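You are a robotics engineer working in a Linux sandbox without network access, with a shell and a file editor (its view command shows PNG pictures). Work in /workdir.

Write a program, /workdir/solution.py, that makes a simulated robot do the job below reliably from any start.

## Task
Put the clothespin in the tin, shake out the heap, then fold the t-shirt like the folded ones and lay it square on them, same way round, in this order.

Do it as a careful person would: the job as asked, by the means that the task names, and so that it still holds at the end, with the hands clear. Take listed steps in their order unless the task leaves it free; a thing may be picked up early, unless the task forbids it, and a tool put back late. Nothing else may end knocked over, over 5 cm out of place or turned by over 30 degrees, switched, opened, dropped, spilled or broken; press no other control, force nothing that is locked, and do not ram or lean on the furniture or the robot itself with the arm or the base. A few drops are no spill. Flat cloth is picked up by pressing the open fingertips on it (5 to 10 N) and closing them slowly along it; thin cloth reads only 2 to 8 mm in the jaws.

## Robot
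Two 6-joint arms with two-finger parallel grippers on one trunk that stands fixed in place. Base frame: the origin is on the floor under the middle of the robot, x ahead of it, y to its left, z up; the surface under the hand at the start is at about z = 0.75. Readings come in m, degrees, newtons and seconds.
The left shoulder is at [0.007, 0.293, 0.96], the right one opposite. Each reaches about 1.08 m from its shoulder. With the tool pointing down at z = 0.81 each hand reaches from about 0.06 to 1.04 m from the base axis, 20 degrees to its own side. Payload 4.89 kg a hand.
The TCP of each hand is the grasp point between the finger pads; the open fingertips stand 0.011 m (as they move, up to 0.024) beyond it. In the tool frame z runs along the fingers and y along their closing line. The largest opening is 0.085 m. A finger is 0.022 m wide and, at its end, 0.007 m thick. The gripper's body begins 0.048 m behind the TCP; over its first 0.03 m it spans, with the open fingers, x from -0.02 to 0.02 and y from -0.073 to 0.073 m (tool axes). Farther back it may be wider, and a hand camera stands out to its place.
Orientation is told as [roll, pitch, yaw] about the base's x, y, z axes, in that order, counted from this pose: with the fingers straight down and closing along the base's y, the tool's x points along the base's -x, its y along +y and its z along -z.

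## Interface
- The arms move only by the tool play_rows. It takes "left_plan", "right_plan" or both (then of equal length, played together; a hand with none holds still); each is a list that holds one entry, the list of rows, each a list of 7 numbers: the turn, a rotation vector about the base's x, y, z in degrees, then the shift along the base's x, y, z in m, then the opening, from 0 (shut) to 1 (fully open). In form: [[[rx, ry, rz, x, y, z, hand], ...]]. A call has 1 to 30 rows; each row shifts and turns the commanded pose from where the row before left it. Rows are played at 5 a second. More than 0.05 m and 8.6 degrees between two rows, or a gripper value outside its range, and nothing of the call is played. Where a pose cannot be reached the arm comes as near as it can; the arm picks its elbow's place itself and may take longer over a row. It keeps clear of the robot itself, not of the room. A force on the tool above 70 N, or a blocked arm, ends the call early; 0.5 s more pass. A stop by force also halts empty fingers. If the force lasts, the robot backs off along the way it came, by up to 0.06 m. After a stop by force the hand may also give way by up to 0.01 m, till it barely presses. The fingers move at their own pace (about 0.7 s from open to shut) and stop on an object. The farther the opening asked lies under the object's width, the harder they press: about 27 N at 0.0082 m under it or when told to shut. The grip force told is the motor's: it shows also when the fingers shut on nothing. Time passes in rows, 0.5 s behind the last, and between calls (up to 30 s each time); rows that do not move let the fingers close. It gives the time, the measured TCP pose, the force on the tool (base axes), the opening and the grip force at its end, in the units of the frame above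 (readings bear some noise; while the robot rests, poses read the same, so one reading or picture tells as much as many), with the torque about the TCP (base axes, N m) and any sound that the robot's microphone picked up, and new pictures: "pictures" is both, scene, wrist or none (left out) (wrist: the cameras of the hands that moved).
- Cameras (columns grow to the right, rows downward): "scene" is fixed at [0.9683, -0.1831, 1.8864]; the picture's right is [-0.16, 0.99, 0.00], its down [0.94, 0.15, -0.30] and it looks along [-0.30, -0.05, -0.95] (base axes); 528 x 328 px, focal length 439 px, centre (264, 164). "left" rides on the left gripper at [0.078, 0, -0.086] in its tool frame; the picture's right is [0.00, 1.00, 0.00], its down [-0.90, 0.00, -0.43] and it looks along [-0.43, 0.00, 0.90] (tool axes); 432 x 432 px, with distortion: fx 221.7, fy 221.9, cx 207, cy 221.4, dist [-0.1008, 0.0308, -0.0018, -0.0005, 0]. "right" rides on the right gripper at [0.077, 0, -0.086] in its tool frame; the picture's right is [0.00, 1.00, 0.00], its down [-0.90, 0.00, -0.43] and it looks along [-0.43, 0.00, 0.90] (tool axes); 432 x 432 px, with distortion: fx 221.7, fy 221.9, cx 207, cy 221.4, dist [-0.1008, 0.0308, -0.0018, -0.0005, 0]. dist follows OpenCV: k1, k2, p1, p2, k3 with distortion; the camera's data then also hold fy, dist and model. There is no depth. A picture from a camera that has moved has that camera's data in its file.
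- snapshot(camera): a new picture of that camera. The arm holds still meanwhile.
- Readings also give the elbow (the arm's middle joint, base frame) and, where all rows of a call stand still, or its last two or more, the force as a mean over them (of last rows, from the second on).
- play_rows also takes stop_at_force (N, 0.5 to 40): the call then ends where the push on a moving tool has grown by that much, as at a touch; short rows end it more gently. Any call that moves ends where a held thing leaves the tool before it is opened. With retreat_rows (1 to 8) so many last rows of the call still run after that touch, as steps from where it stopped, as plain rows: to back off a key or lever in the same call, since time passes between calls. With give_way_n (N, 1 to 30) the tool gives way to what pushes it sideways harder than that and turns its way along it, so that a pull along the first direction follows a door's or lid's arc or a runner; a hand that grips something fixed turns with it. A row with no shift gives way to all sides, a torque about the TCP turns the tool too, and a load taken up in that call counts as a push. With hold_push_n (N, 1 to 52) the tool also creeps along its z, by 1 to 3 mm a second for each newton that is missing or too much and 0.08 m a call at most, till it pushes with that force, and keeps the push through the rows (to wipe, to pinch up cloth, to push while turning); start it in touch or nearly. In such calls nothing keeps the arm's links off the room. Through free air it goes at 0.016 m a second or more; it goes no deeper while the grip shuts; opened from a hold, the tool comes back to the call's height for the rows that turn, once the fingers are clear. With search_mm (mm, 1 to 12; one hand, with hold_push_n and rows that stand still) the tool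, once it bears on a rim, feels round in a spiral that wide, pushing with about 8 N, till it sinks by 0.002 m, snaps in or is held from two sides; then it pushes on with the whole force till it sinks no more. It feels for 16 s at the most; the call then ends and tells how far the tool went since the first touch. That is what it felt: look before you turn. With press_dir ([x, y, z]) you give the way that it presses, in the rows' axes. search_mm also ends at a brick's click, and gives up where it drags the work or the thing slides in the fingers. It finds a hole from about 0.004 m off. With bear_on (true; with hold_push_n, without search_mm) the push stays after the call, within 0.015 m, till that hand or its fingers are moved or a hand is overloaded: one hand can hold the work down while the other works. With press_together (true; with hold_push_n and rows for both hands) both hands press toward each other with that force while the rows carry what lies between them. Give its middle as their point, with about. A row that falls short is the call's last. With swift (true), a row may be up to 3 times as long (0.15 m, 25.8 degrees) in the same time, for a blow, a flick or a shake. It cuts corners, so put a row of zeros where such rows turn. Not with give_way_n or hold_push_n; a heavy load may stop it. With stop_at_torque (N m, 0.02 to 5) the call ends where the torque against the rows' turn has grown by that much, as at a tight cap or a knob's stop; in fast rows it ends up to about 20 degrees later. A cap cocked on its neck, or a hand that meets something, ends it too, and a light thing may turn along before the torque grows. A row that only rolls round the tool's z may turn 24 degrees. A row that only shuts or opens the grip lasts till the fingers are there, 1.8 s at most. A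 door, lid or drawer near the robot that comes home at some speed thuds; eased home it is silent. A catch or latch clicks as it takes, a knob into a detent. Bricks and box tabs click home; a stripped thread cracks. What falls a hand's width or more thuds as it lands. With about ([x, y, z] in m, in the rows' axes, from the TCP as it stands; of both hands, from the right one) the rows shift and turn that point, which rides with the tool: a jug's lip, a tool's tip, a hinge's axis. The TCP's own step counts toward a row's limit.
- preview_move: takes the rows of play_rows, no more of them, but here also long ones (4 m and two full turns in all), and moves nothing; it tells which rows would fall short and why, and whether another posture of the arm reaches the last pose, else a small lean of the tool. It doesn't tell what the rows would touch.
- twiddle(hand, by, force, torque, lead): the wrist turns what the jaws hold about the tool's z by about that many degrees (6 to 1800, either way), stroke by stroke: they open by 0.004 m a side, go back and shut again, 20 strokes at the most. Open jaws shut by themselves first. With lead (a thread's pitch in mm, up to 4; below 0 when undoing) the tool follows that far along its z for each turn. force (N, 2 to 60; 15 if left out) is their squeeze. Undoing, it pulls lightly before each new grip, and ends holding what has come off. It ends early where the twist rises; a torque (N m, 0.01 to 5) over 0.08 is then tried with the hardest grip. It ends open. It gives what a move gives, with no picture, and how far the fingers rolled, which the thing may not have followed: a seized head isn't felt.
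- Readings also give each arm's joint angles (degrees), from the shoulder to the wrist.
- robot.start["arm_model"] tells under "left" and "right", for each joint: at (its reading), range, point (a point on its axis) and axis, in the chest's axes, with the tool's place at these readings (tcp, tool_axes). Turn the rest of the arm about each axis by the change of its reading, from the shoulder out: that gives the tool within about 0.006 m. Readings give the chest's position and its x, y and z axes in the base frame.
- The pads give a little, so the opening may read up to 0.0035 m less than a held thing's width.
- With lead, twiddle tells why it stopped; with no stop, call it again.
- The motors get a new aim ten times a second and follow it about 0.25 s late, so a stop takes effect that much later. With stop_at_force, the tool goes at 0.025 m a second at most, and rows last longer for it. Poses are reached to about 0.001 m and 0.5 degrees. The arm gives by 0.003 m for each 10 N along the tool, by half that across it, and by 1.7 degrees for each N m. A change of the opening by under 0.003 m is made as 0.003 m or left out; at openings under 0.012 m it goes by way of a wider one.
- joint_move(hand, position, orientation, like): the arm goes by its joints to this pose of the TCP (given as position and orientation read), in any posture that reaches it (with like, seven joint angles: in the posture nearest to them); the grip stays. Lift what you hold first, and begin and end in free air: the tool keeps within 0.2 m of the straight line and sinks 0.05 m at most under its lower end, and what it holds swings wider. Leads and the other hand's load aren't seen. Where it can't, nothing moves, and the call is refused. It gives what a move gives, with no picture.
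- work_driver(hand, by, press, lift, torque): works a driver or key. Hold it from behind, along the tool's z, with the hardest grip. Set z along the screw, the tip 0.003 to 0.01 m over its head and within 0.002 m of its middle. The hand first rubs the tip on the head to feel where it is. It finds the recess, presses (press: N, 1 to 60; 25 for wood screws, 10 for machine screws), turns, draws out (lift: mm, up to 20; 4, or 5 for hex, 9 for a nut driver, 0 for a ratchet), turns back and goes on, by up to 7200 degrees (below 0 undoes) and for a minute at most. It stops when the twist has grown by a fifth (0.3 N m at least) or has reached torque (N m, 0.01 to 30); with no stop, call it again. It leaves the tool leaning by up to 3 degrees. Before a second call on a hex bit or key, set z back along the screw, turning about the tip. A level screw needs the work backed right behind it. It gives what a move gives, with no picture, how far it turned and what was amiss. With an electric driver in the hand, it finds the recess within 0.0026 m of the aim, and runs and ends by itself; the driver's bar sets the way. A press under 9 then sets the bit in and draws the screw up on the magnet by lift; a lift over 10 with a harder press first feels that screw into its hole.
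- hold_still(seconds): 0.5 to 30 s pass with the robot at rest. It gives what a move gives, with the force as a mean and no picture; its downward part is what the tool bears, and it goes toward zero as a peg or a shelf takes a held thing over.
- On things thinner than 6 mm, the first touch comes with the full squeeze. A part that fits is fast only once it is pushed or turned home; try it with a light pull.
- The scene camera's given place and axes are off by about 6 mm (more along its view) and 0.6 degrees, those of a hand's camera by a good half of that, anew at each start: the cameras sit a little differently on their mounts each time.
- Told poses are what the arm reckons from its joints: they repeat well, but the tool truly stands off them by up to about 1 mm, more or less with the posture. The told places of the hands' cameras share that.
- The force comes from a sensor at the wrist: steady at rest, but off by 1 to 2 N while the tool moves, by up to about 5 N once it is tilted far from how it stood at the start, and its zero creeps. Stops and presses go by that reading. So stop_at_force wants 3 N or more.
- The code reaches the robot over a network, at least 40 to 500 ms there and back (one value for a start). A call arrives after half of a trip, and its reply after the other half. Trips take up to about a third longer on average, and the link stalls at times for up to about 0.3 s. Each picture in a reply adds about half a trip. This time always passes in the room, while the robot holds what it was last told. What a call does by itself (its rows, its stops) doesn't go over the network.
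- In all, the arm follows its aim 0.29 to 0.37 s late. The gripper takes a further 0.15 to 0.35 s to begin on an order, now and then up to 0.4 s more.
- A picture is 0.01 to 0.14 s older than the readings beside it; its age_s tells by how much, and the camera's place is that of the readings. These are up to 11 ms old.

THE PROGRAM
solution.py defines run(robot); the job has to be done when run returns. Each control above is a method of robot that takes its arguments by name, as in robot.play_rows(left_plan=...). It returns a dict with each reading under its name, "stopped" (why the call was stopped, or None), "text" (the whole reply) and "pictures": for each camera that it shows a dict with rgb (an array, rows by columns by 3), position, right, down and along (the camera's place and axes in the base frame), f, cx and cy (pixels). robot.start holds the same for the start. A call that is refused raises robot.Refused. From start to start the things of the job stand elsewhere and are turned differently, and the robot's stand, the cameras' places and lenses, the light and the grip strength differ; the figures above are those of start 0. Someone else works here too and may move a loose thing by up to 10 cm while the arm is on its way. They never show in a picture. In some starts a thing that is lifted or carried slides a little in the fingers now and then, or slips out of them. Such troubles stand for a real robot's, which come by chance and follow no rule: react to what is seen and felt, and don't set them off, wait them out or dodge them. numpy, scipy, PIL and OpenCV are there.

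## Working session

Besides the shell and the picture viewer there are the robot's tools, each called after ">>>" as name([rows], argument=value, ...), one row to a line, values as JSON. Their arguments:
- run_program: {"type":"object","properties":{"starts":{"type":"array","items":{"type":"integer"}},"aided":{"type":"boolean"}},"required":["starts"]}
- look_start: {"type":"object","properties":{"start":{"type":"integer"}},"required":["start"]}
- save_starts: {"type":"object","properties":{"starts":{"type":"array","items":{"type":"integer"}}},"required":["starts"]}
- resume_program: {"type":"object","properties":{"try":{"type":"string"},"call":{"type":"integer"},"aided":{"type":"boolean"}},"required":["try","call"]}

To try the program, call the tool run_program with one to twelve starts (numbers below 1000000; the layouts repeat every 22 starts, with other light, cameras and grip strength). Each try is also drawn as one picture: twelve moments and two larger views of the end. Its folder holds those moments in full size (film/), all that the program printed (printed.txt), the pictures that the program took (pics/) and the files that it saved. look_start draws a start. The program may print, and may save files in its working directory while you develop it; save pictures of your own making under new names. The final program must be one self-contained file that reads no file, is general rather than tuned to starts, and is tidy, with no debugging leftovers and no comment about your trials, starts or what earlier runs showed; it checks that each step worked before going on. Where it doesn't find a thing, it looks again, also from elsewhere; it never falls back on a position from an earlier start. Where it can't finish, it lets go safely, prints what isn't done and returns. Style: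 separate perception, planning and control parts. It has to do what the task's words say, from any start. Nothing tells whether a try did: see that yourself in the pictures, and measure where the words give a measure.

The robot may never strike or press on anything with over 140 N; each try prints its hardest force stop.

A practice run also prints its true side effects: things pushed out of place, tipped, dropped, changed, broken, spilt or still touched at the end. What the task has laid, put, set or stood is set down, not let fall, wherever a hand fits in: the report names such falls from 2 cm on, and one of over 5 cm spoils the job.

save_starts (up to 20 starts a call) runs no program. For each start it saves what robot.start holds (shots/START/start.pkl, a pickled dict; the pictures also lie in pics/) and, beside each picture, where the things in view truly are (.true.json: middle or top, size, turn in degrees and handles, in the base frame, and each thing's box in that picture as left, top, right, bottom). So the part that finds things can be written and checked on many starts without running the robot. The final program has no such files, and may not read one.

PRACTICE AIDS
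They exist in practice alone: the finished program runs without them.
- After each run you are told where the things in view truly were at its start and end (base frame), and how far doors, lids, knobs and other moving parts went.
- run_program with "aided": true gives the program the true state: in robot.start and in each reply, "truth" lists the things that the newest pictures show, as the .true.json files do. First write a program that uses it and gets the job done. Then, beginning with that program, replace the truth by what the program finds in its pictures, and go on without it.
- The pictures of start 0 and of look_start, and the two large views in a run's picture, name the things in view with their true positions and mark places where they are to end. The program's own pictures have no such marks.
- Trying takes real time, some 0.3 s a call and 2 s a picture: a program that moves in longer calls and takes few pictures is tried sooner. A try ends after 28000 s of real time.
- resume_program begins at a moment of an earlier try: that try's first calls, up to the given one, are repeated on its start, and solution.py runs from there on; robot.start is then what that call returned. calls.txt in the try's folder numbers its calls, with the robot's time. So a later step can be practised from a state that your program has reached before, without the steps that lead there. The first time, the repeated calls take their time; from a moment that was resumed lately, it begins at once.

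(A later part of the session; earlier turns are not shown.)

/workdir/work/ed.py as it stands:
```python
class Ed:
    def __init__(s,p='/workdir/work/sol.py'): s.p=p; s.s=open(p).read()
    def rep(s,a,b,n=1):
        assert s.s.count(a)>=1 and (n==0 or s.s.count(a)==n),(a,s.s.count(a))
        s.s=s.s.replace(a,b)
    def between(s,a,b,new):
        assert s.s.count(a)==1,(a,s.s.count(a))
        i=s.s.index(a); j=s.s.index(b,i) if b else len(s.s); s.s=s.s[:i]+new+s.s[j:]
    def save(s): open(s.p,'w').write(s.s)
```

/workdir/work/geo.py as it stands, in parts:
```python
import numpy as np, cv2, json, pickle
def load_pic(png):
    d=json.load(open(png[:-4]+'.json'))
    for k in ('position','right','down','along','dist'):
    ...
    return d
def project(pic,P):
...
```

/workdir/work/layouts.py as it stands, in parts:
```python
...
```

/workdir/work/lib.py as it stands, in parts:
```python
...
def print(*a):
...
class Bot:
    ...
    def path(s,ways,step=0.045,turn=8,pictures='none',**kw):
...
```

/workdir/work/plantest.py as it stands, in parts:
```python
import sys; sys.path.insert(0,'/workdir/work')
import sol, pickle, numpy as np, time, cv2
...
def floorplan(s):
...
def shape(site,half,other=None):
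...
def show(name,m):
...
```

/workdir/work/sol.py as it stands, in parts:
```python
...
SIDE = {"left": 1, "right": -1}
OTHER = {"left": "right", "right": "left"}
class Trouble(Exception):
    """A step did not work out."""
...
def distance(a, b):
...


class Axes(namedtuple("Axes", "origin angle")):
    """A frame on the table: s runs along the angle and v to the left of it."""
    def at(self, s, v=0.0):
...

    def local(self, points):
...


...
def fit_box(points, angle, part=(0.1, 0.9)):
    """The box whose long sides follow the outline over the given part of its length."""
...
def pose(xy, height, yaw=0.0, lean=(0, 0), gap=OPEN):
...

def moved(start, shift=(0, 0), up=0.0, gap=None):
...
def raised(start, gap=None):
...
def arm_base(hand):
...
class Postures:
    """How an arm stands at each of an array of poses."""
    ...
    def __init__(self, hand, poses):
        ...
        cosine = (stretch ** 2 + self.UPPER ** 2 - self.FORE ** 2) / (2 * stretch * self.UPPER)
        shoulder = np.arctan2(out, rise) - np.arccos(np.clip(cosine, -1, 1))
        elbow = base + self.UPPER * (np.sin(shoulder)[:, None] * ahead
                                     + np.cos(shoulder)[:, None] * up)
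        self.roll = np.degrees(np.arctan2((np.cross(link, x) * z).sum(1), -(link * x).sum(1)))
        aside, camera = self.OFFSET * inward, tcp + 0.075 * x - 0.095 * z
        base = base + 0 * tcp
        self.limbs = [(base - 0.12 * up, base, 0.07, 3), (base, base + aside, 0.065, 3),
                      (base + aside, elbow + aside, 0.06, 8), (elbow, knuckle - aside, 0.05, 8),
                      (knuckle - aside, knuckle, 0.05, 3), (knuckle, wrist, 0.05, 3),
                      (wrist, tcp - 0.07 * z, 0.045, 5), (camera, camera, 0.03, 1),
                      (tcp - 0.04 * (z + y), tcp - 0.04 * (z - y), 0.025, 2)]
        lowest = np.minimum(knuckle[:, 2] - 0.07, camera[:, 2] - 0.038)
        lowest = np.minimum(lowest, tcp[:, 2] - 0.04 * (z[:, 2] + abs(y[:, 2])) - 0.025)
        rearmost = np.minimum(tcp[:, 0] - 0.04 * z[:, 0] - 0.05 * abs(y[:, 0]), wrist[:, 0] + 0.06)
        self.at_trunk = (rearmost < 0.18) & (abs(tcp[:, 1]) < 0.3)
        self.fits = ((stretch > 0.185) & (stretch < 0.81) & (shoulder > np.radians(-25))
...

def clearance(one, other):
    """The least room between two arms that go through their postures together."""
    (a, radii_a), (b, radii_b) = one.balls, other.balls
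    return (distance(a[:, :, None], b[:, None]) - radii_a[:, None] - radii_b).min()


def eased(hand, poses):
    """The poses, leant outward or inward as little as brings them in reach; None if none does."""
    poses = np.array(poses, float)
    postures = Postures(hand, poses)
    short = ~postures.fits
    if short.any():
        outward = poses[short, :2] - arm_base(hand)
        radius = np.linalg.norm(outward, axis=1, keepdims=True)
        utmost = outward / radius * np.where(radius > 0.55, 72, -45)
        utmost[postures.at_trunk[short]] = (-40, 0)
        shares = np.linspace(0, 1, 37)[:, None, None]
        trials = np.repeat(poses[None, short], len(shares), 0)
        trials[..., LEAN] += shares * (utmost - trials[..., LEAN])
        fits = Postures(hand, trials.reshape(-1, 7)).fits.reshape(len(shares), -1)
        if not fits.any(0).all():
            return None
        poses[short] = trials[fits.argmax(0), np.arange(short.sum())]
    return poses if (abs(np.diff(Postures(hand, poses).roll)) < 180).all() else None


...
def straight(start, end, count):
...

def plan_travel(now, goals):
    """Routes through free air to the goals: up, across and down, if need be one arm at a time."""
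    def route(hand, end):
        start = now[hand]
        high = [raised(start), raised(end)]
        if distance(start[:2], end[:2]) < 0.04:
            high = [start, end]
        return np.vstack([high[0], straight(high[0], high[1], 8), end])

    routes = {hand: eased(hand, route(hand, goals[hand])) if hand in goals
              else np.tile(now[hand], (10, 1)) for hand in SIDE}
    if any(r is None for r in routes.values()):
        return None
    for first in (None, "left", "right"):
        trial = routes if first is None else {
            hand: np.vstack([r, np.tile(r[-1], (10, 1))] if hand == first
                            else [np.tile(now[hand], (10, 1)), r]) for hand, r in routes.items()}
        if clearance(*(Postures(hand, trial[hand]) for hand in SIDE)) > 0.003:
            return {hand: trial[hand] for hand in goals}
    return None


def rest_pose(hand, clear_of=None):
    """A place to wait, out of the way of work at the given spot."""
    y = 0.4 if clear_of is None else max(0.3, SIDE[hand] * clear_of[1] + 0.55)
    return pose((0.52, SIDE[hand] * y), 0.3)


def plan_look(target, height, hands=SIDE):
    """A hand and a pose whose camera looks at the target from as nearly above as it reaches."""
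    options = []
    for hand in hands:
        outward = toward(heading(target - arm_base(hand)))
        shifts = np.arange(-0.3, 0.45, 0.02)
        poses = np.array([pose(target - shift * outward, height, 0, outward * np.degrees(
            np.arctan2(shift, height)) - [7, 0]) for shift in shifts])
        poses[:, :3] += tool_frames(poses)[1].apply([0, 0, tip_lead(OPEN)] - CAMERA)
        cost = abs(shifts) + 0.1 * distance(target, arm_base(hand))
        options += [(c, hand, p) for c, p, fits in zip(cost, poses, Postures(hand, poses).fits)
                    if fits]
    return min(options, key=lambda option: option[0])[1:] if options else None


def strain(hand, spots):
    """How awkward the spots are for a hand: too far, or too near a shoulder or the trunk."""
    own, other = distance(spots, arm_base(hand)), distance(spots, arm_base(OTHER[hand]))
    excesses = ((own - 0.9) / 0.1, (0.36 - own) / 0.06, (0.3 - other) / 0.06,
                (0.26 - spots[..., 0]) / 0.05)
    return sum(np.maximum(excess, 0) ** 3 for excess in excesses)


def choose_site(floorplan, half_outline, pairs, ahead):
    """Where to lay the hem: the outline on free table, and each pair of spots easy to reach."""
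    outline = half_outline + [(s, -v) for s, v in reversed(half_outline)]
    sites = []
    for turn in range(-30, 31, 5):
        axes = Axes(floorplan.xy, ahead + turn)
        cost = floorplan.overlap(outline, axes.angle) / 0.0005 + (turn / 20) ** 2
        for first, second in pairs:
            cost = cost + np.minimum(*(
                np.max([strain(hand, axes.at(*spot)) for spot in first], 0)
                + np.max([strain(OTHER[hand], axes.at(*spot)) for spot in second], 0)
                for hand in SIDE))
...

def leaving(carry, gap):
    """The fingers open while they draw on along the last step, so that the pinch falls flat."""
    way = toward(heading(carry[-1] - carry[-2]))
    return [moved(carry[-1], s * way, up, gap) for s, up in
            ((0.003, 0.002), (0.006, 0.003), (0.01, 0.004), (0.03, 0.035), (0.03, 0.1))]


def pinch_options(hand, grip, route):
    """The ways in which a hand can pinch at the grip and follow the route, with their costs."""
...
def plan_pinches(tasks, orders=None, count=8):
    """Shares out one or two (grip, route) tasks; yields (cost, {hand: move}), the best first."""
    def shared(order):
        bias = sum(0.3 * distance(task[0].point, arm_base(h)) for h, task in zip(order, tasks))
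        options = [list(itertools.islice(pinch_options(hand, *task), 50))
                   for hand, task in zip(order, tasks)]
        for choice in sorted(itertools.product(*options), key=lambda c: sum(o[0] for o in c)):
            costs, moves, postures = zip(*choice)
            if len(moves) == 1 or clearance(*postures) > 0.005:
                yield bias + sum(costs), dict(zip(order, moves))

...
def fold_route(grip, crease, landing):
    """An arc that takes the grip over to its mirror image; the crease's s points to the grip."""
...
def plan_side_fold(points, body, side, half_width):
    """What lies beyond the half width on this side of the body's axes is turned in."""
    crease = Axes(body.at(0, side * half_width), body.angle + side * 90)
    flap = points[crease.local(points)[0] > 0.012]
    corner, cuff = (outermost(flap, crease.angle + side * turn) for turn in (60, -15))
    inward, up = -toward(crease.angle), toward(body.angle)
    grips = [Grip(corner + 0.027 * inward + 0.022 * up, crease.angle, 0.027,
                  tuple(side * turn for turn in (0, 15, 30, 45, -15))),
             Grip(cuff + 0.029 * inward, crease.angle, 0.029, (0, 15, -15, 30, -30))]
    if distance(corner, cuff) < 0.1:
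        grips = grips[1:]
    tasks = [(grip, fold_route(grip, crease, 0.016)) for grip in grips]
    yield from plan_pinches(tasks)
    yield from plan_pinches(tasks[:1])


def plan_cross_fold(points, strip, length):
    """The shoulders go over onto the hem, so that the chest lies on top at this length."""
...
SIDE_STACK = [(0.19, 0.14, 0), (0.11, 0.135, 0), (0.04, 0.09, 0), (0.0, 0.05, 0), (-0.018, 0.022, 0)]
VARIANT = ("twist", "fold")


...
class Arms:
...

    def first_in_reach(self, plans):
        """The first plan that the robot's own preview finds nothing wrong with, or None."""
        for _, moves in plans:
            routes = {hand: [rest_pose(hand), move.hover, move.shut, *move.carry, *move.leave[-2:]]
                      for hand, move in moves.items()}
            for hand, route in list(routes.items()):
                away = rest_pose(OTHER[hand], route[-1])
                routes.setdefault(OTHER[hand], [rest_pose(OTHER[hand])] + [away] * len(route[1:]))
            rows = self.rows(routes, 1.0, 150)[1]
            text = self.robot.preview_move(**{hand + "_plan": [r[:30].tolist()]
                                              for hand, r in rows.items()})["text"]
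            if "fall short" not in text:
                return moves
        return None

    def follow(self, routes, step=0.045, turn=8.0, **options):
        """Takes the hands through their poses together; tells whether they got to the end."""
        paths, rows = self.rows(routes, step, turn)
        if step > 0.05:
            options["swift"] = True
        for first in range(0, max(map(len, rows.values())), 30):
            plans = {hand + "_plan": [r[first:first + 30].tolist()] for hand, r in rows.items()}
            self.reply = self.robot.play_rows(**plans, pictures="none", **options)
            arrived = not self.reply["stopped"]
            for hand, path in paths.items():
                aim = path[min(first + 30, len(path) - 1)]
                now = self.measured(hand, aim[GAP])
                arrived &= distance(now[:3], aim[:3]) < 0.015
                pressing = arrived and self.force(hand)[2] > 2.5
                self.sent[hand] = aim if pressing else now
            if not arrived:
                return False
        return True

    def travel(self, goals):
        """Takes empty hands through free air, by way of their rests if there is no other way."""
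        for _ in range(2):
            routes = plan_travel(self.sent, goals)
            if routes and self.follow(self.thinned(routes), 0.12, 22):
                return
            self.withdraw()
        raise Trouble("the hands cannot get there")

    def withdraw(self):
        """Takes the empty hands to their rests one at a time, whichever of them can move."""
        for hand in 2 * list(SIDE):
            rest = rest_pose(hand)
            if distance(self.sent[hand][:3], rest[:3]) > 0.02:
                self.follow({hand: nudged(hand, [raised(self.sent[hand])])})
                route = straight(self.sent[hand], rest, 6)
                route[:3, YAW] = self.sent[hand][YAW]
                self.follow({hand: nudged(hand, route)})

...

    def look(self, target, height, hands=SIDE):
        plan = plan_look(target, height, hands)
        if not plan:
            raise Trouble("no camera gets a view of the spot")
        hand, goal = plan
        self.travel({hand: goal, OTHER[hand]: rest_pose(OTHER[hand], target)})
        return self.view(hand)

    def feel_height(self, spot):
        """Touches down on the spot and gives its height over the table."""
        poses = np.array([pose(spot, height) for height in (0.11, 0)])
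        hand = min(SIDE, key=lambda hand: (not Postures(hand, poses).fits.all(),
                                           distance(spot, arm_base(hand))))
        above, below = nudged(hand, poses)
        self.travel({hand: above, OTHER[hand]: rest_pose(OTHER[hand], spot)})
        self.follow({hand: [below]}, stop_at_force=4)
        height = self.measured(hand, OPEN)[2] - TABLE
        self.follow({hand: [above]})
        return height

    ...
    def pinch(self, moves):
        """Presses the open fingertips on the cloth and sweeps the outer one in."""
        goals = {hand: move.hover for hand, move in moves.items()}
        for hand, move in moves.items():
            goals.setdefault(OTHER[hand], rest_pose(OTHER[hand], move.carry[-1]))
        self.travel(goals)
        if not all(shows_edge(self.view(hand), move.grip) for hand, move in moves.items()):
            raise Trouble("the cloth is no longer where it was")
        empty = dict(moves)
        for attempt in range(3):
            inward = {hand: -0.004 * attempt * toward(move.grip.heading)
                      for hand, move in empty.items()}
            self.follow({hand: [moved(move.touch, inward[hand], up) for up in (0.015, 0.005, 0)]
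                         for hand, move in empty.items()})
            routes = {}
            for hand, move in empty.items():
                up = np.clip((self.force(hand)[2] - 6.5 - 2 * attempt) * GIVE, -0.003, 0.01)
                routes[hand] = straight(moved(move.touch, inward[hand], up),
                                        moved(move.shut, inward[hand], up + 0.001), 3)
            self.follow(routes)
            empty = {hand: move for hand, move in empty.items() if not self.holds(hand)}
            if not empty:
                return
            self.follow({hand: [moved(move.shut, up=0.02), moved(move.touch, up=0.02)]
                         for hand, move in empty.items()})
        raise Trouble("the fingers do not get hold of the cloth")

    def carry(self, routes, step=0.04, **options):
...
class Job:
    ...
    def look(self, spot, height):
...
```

```bash
cd /workdir && cat > /tmp/e.py <<'E'
import sys; sys.path.insert(0,'/workdir/work')
from ed import Ed
e=Ed()
e.rep("(base + aside, elbow + aside, 0.06, 8)","(base + aside, base + aside, 0.07, 1),\n                      (0.7 * base + 0.3 * elbow + aside, elbow + aside, 0.1, 6)")
e.between('''def clearance(one, other):''','''def eased''','''def clearances(one, other):
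    """The room between two arms at each of the postures that they go through together."""
    (a, radii_a), (b, radii_b) = one.balls, other.balls
    return (distance(a[:, :, None], b[:, None]) - radii_a[:, None] - radii_b).min((1, 2))


''')
e.rep("clearance(*postures) > 0.005","clearances(*postures).min() > 0.005")
e.between('''def plan_travel(now, goals):''','''def plan_look''','''def rest_pose(hand, clear_of=None):
    """A place to wait, out of the way of work at the given spot."""
    y = 0.4 if clear_of is None else np.clip(SIDE[hand] * clear_of[1] + 0.55, 0.3, 0.9)
    return pose((0.52, SIDE[hand] * y), 0.3)


def plan_leg(now, goals):
    """Routes up, across and down to the goals, or None if the arms would be in each other's way."""
    routes = {}
    for hand, end in goals.items():
        start = now[hand]
        near = distance(start[:2], end[:2]) < 0.04
        first, last = (start, end) if near else (raised(start), raised(end))
        routes[hand] = eased(hand, np.vstack([start, first, straight(first, last, 16), end]))
        if routes[hand] is None:
            return None
    room = clearances(*(Postures(hand, routes.get(hand, now[hand][None])) for hand in SIDE))
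    if room.min() < min(0.01, room[0] - 0.004, room[-1] - 0.004):
        return None
    return {hand: route[1:] for hand, route in routes.items()}


def plan_travel(now, goals):
    """Yields ways to the goals as lists of legs; a hand steps aside first where that is needed."""
    def stations(hand):
        aside = [rest_pose(hand, (0, SIDE[hand] * y)) for y in (-0.15, 0.25)]
        drawn = moved(raised(now[hand]), (0, 0.25 * SIDE[hand]))
        return [goals[hand], drawn, moved(drawn, up=0.15), *aside]

    queue = [(now, [])]
    for start, legs in queue:
        last = plan_leg(start, goals)
        if last:
            yield legs + [last]
        for hand in SIDE if len(legs) < 3 else ():
            if not legs or hand not in legs[-1]:
                for station in stations(hand):
                    leg = plan_leg(start, {hand: station})
                    if leg:
                        queue.append(({**start, hand: leg[hand][-1]}, legs + [leg]))


def thinned(start, routes):
    """The routes without the poses that a swift row can skip."""
    last, keep = dict(start), []
    count = len(next(iter(routes.values())))
    for index in range(count):
        ahead = [abs(route[min(index + 1, count - 1)] - last[hand])
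                 for hand, route in routes.items()]
        needed = index in (0, count - 2, count - 1) or any(
            np.linalg.norm(change[:3]) > 0.1 or np.linalg.norm(change[3:6]) > 20
            for change in ahead)
        if needed and any(abs(routes[hand][index] - last[hand]).max() > 1e-3 for hand in routes):
            keep.append(index)
            last = {hand: route[index] for hand, route in routes.items()}
    return {hand: route[keep or [-1]] for hand, route in routes.items()}


''')
e.between('''    def first_in_reach(self, plans):''','''    def follow''','''    def previews_well(self, routes):
        """Whether the robot's own preview finds every pose of the routes in reach."""
        rows = self.rows(routes, 1.0, 150)[1]
        plans = {hand + "_plan": [hand_rows[:30].tolist()] for hand, hand_rows in rows.items()}
        return "fall short" not in self.robot.preview_move(**plans)["text"]

    def first_in_reach(self, plans):
        """The moves of the first plan that previews well, or None."""
        for _, moves in plans:
            routes = {hand: [rest_pose(hand), move.hover, move.shut, *move.carry, *move.leave[-2:]]
                      for hand, move in moves.items()}
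            for hand, route in list(routes.items()):
                away = waiting_pose(OTHER[hand], moves[hand])
                routes.setdefault(OTHER[hand], [rest_pose(OTHER[hand])] + [away] * len(route[1:]))
            if self.previews_well(routes):
                return moves
        return None

''')
e.between('''    def travel(self, goals):''','''    def look(self, target''','''    def travel(self, goals):
        """Takes both empty hands through free air to their goals."""
        for _ in range(3):
            for legs in itertools.islice(plan_travel(self.sent, goals), 12):
                now, routes = dict(self.sent), {hand: [] for hand in SIDE}
                for leg in legs:
                    leg = thinned(now, leg)
                    count = max(map(len, leg.values()))
                    for hand in SIDE:
                        routes[hand].extend(leg.get(hand, [now[hand]] * count))
                        now[hand] = routes[hand][-1]
                if self.previews_well(routes):
                    if self.follow(routes, 0.12, 22):
                        return
                    break
        raise Trouble("the hands cannot get there")

''')
e.rep('''        hand = min(SIDE, key=lambda hand: (not Postures(hand, poses).fits.all(),
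                                           distance(spot, arm_base(hand))))
''','''        hand = min(SIDE, key=lambda hand: (eased(hand, poses) is None,
                                           distance(spot, arm_base(hand))))
''')
e.rep('''            goals.setdefault(OTHER[hand], rest_pose(OTHER[hand], move.carry[-1]))''','''            goals.setdefault(OTHER[hand], waiting_pose(OTHER[hand], move))''')
e.rep('''def leaving(carry, gap):''','''def waiting_pose(hand, move):
    """Where a hand waits while the other one makes the move."""
    return rest_pose(hand, max([move.hover, *move.carry], key=lambda p: SIDE[hand] * p[1]))


def leaving(carry, gap):''')
e.rep('''    if distance(corner, cuff) < 0.1:
        grips = grips[1:]
    tasks = [(grip, fold_route(grip, crease, 0.016)) for grip in grips]
    yield from plan_pinches(tasks)
    yield from plan_pinches(tasks[:1])
''','''    if distance(corner, cuff) < 0.1 or crease.local(corner)[0] < 0.04:
        grips = grips[1:]
    tasks = [(grip, fold_route(grip, crease, 0.016)) for grip in grips]
    if len(tasks) > 1 and not ONE_HAND:
        yield from plan_pinches(tasks)
    yield from plan_pinches(tasks[:1])
''')
e.rep('''VARIANT = ("twist", "fold")''','''VARIANT = ("twist", "fold")
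ONE_HAND = False''')
e.save()
E
python3 /tmp/e.py; cat > /tmp/t.py <<'E'
import sys; sys.path.insert(0,'/workdir/work')
from plantest import *
for lay,Ys in((1,(-0.46,-0.42,-0.38,-0.34)),(20,(-0.46,-0.5,-0.54,-0.58))):
    f,th,e=floorplan(lay)
    for Y in Ys:
        out=[]
        for ang in(-10,0,10,20):
            site=Axes(e+[0.25,Y],ang); site=Axes(site.at(-0.21),ang)
            pts=shape(site,STRIP); out.append('%d %s'%(ang,show('X',first(plan_cross_fold(pts,fit_box(pts,site.angle),0.224)))))
        print(lay,Y,*out,sep=' | ')
E
(python3 /tmp/t.py > /tmp/c.txt; python3 work/plantest.py 0 1 2 3 4 5 6 7 > /tmp/a.txt) &  python3 work/plantest.py 9 10 11 12 13 14 15 16 17 18 19 20 21 > /tmp/b.txt; wait; cat /tmp/c.txt; cat /tmp/a.txt /tmp/b.txt | sed 's/\[ */[/g; s/ W:[^ ]*//g; s/ T:[^ ]*//; s/,l0//g; s/[+-]0,/,/g'
```

```text
1 | -0.46 | -10 X:r-0,l0,e30 | 0 X:r+0,l0,e30 | 10 X:r+0,l0,e30 | 20 X:l+15,l42,e35/r-0,l0,e30
1 | -0.42 | -10 X:r-0,l0,e30 | 0 X:r+0,l0,e30 | 10 X:l+30,l42,e38/r-0,l0,e30 | 20 X:l+15,l35,e29/r-0,l0,e30
1 | -0.38 | -10 X:r-0,l0,e30 | 0 X:l+45,l48,e44/r+0,l0,e30 | 10 X:l+15,l42,e37/r-0,l0,e30 | 20 X:l+15,l28,e23/r-0,l0,e30
1 | -0.34 | -10 X:r-0,l0,e30 | 0 X:l+30,l42,e38/r+0,l0,e30 | 10 X:l+15,l35,e31/r-0,l0,e30 | 20 X:l+15,l20,e30/r+0,l0,e30
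20 | -0.46 | -10 X:l-0,l0,e20 | 0 X:l+0,l0,e18 | 10 X:l-0,l0,e20 | 20 X:l-0,l0,e20
20 | -0.5 | -10 X:l-0,l0,e18 | 0 X:l+0,l0,e18 | 10 X:l+0,l0,e20 | 20 X:l-0,l0,e10/r-45,l48,e40
20 | -0.54 | -10 X:l-0,l0,e20 | 0 X:l+0,l0,e18/r-15,l20,e17 | 10 X:l+0,l0,e9/r-15,l35,e29 | 20 X:l-0,l0,e18/r-30,l42,e38
20 | -0.58 | -10 X:l-0,l0,e20 | 0 X:l+0,l0,e20/r-15,l10,e8 | 10 X:l-0,l0,e20/r-15,l28,e30 | 20 X:l-0,l0,e20/r-30,l28,e30
0 L1:l,e12/r,e0 [0.13 -0.52]+5 L2:l,e64/r,e46 far0.47 [0.04 -0.52]+10 S1:r,e30/l,e34 S-1:l-30,l28,e30/r,l10,e30 X:l+30,l42,e38/r-30,l20,e30 tw:r T:r,e25 peg:r 6s
1 L1:l,e26/r,e0 [0.12 -0.52]+5 L2:l,e66/r,e26 far0.44 [0.03 -0.46]+5 S1:l,e16/r,e0 S-1:l-45,l42,e39/r,e30 X:r,e30 tw:r T:r,e25 peg:r 5s
2 L1:l,e0/r,l10,e8 [0.13 -0.52]+5 L2:l,e40/r,e44 far0.47 [0.06 -0.54]+10 S1:l,e30/r,l10,e30 S-1:l,e30/r,e30 X:l+15,l20,e30/r-15,l28,e30 tw:r T:r,e25 peg:r 5s
3 L1:l,l10,e8/r,l10,e9 [0.17 -0.51]+0 L2:l,e25/r,e15 far0.47 [0.07 -0.58]+10 S1:r,e30/l,e30 S-1:r,e30/l,e30 X:l,e25/r,e23 tw:r T:l,e25 peg:r 6s
4 L1:l,e18/r+15,l48,e40 [0.24 -0.56]+10 L2:l,e15/r,e25 far0.47 [0.08 -0.62]+15 S1:r,l10,e30/l,e30 S-1:r,e30/l,e30 X:l,e25/r,e30 tw:l T:l,e25 peg:r 5s
5 L1:l,e0/r,l10,e8 [0.16 -0.52]+0 L2:l,e25/r,e25 far0.47 [0.05 -0.56]+5 S1:r,e30/l,e30 S-1:r,e30/l,e30 X:l,e30/r,e30 tw:r T:r,e17 peg:r 5s
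6 L1:l,e0/r,e0 [0.13 -0.51]+0 L2:l,e36/r,e25 far0.47 [0.05 -0.55]+5 S1:l,e30/r,e30 S-1:l,e30/r,e30 X:l,l20,e30/r,e25 tw:r T:r,e25 peg:r 4s
7 L1:l,e0/r,e0 [0.15 -0.52]+0 L2:l,e28/r,e25 far0.47 [0.05 -0.57]+5 S1:l,e30/r,e30 S-1:l,e30/r,e30 X:l,e30/r,e28 tw:r T:r,e25 peg:r 4s
9 tug:l,e0 [0.14 -0.45]-15 L2:l,e15/r,e46 far0.47 [0.04 -0.5 ]+0 S1:l,e30 S-1:l,e30/r,e24 X:l,e20/r-15,l28,e23 tw:l T:l,e25 peg:l 7s
10 L1:l,e0/r,e0 [0.11 -0.52]+0 L2:l,e54/r,e52 far0.47 [0.05 -0.53]+10 S1:r,e30/l,e24 S-1:l-15,l10,e30/r,l10,e30 X:l+15,l42,e37/r-30,l28,e30 tw:r T:r,e25 peg:r 6s
11 L1:l,e2/r,e0 [0.11 -0.5 ]+0 L2:l,e70/r,e64 far0.47 [0.03 -0.52]+5 S1:r,e30/l,e26 S-1:l,e30/r,e24 X:l+30,l48,e43/r-30,l42,e38 tw:r T:r,e25 peg:r 4s
12 L1:l,e0/r,l10,e8 [0.2  -0.52]+0 L2:l,e25/r,e15 far0.47 [0.05 -0.56]+5 S1:l,e30/r,e30 S-1:l,e30/r,e30 X:l,e30/r,e21 tw:r T:r,e21 peg:r 5s
13 L1:l,e0/r,e0 [0.11 -0.5 ]+0 L2:l,e34/r,e32 far0.47 [0.06 -0.55]+10 S1:l,e30/r,e30 S-1:l,e30/r,e30 X:l,l20,e30/r,e30 tw:r T:r,e25 peg:r 4s
14 L1:l,e0/r,l10,e11 [0.13 -0.51]+0 L2:l,e25/r,e15 far0.47 [0.05 -0.54]+5 S1:r,e30/l,e30 S-1:l,e30/r,e30 X:l,e30/r,e21 tw:r T:r,e10 peg:r 6s
15 L1:l,e0/r,e0 [0.19 -0.49]-5 L2:l,e28/r,e32 far0.47 [0.04 -0.51]+5 S1:r,e30/l,e24 S-1:l,e30/r,e30 X:l,e30/r,e30 tw:r T:r,e25 peg:r 5s
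16 L1:l,e0/r,l10,e8 [0.22 -0.52]+5 L2:l,e38/r,e44 far0.47 [0.05 -0.54]+5 S1:r,e30/l,e21 S-1:l,e30/r,e26 X:l,l20,e30/r-15,l20,e30 tw:r T:r,e25 peg:r 4s
17 L1:l,e0/r,l10,e8 [0.23 -0.52]+5 L2:l,e28/r,e36 far0.47 [0.06 -0.55]+10 S1:l,e30/r,e30 S-1:l,e30/r,e30 X:l,e30/r,e30 tw:r T:r,e25 peg:r 4s
18 L1:l,e0/r,e0 [0.2  -0.51]+0 L2:l,e36/r,e44 far0.47 [0.05 -0.53]+5 S1:r,e30/l,e22 S-1:l,e30/r,e25 X:l+15,l10,e30/r-15,l28,e30 tw:r T:r,e25 peg:r 4s
19 L1:l,e0/r,e0 [0.2  -0.52]+0 L2:l,e25/r,e25 far0.47 [0.05 -0.56]+5 S1:r,e30/l,e30 S-1:l,e30/r,e30 X:l,e30/r,e30 tw:r T:r,e23 peg:r 5s
20 tug:l,e0 [0.14 -0.46]-15 L2:l,e15/r,e48 far0.47 [0.04 -0.49]+0 S1:l,e28 S-1:l,e30/r,e27 X:l,e18 tw:l T:l,e25 peg:l 16s
21 L1:l,e0/r,e0 [0.2  -0.48]-5 L2:l,e30/r,e25 far0.47 [0.04 -0.49]+0 S1:l,e30/r,e30 S-1:l,e30/r,e30 X:l,l10,e30/r,e30 tw:r T:r,e23 peg:r 4s
```

```bash
cd /workdir && cat > /tmp/t.py <<'E'
import sys; sys.path.insert(0,'/workdir/work')
from plantest import *
names=['base','sh','sh2','upper','fore','kn1','kn2','hand','cam','fing']
f,th,e=floorplan(20)
cap=[]
orig=sol.plan_pinches
sol.plan_pinches=lambda tasks,*a,**k: (cap.append(tasks),[])[1]
for X,Y,ang in((0.25,-0.51,10),(0.25,-0.5,0),(0.28,-0.5,0),(0.28,-0.51,10),(0.31,-0.5,5)):
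    site=Axes(e+[X,Y],ang); site=Axes(site.at(-0.21),ang)
    pts=shape(site,STRIP); cap.clear(); list(sol.plan_cross_fold(pts,fit_box(pts,site.angle),0.224)); t=cap[0]
    L=list(itertools.islice(pinch_options('left',*t[0]),50)); R=list(itertools.islice(pinch_options('right',*t[1]),50))
    best=[]
    for l in L:
        for r in R:
            (ca,ra),(cb,rb)=l[2].balls,r[2].balls; M=distance(ca[:,:,None],cb[:,None])-ra[:,None]-rb
            k,i,j=np.unravel_index(M.argmin(),M.shape); idx=np.repeat(np.arange(10),[x[3] for x in l[2].limbs]); best.append((M.min(),k,names[idx[i]],names[idx[j]],l[0]+r[0]))
    print(X,Y,ang,len(L),len(R),[('%.3f'%b[0],int(b[1]),*b[2:4],'%.1f'%b[4]) for b in sorted(best,reverse=True)[:3]])
E
python3 /tmp/t.py; cat work/fp.py | head -30
```

```text
0.25 -0.51 10 0 34 []
0.25 -0.5 0 50 50 [('-0.017', 12, 'upper', 'kn1', '11.2'), ('-0.017', 12, 'upper', 'kn1', '11.2'), ('-0.017', 12, 'upper', 'kn1', '11.2')]
0.28 -0.5 0 50 36 [('0.004', 12, 'upper', 'kn1', '13.3'), ('0.004', 12, 'upper', 'kn1', '13.0'), ('0.004', 12, 'upper', 'kn1', '12.9')]
0.28 -0.51 10 50 20 [('0.021', 13, 'kn1', 'kn2', '12.7'), ('0.021', 13, 'kn1', 'kn2', '12.7'), ('0.021', 13, 'kn1', 'kn2', '12.6')]
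0.31 -0.5 5 50 6 [('0.027', 13, 'kn1', 'kn2', '13.2'), ('0.027', 13, 'kn1', 'kn2', '13.0'), ('0.027', 13, 'kn1', 'kn2', '13.0')]
import sys; sys.path.insert(0,'/workdir/work')
from geo import *; import sol; from sol import *
rows=[]
for f in sys.argv[1:]:
    p=load_pic(f); v=View(p,0.085); al=p['along']; c=(p['position']+al*(0.75-p['position'][2])/al[2])[:2]
    F=Floorplan(v,c)
    im=ortho(p,c,0.65,0.0025)[:,:,::-1]
    cr=cv2.resize((F.crowding[::-1,::-1]*255).astype(np.uint8),im.shape[:2],interpolation=cv2.INTER_NEAREST)
    ov=im.copy(); ov[...,2]=np.maximum(ov[...,2],cr); ov[...,:2]=(ov[...,:2]*(1-cr[...,None]/400)).astype(np.uint8)
    rows.append(np.vstack([im,ov])); print(c)
cv2.imwrite('/workdir/work/o.png',np.hstack(rows))
```

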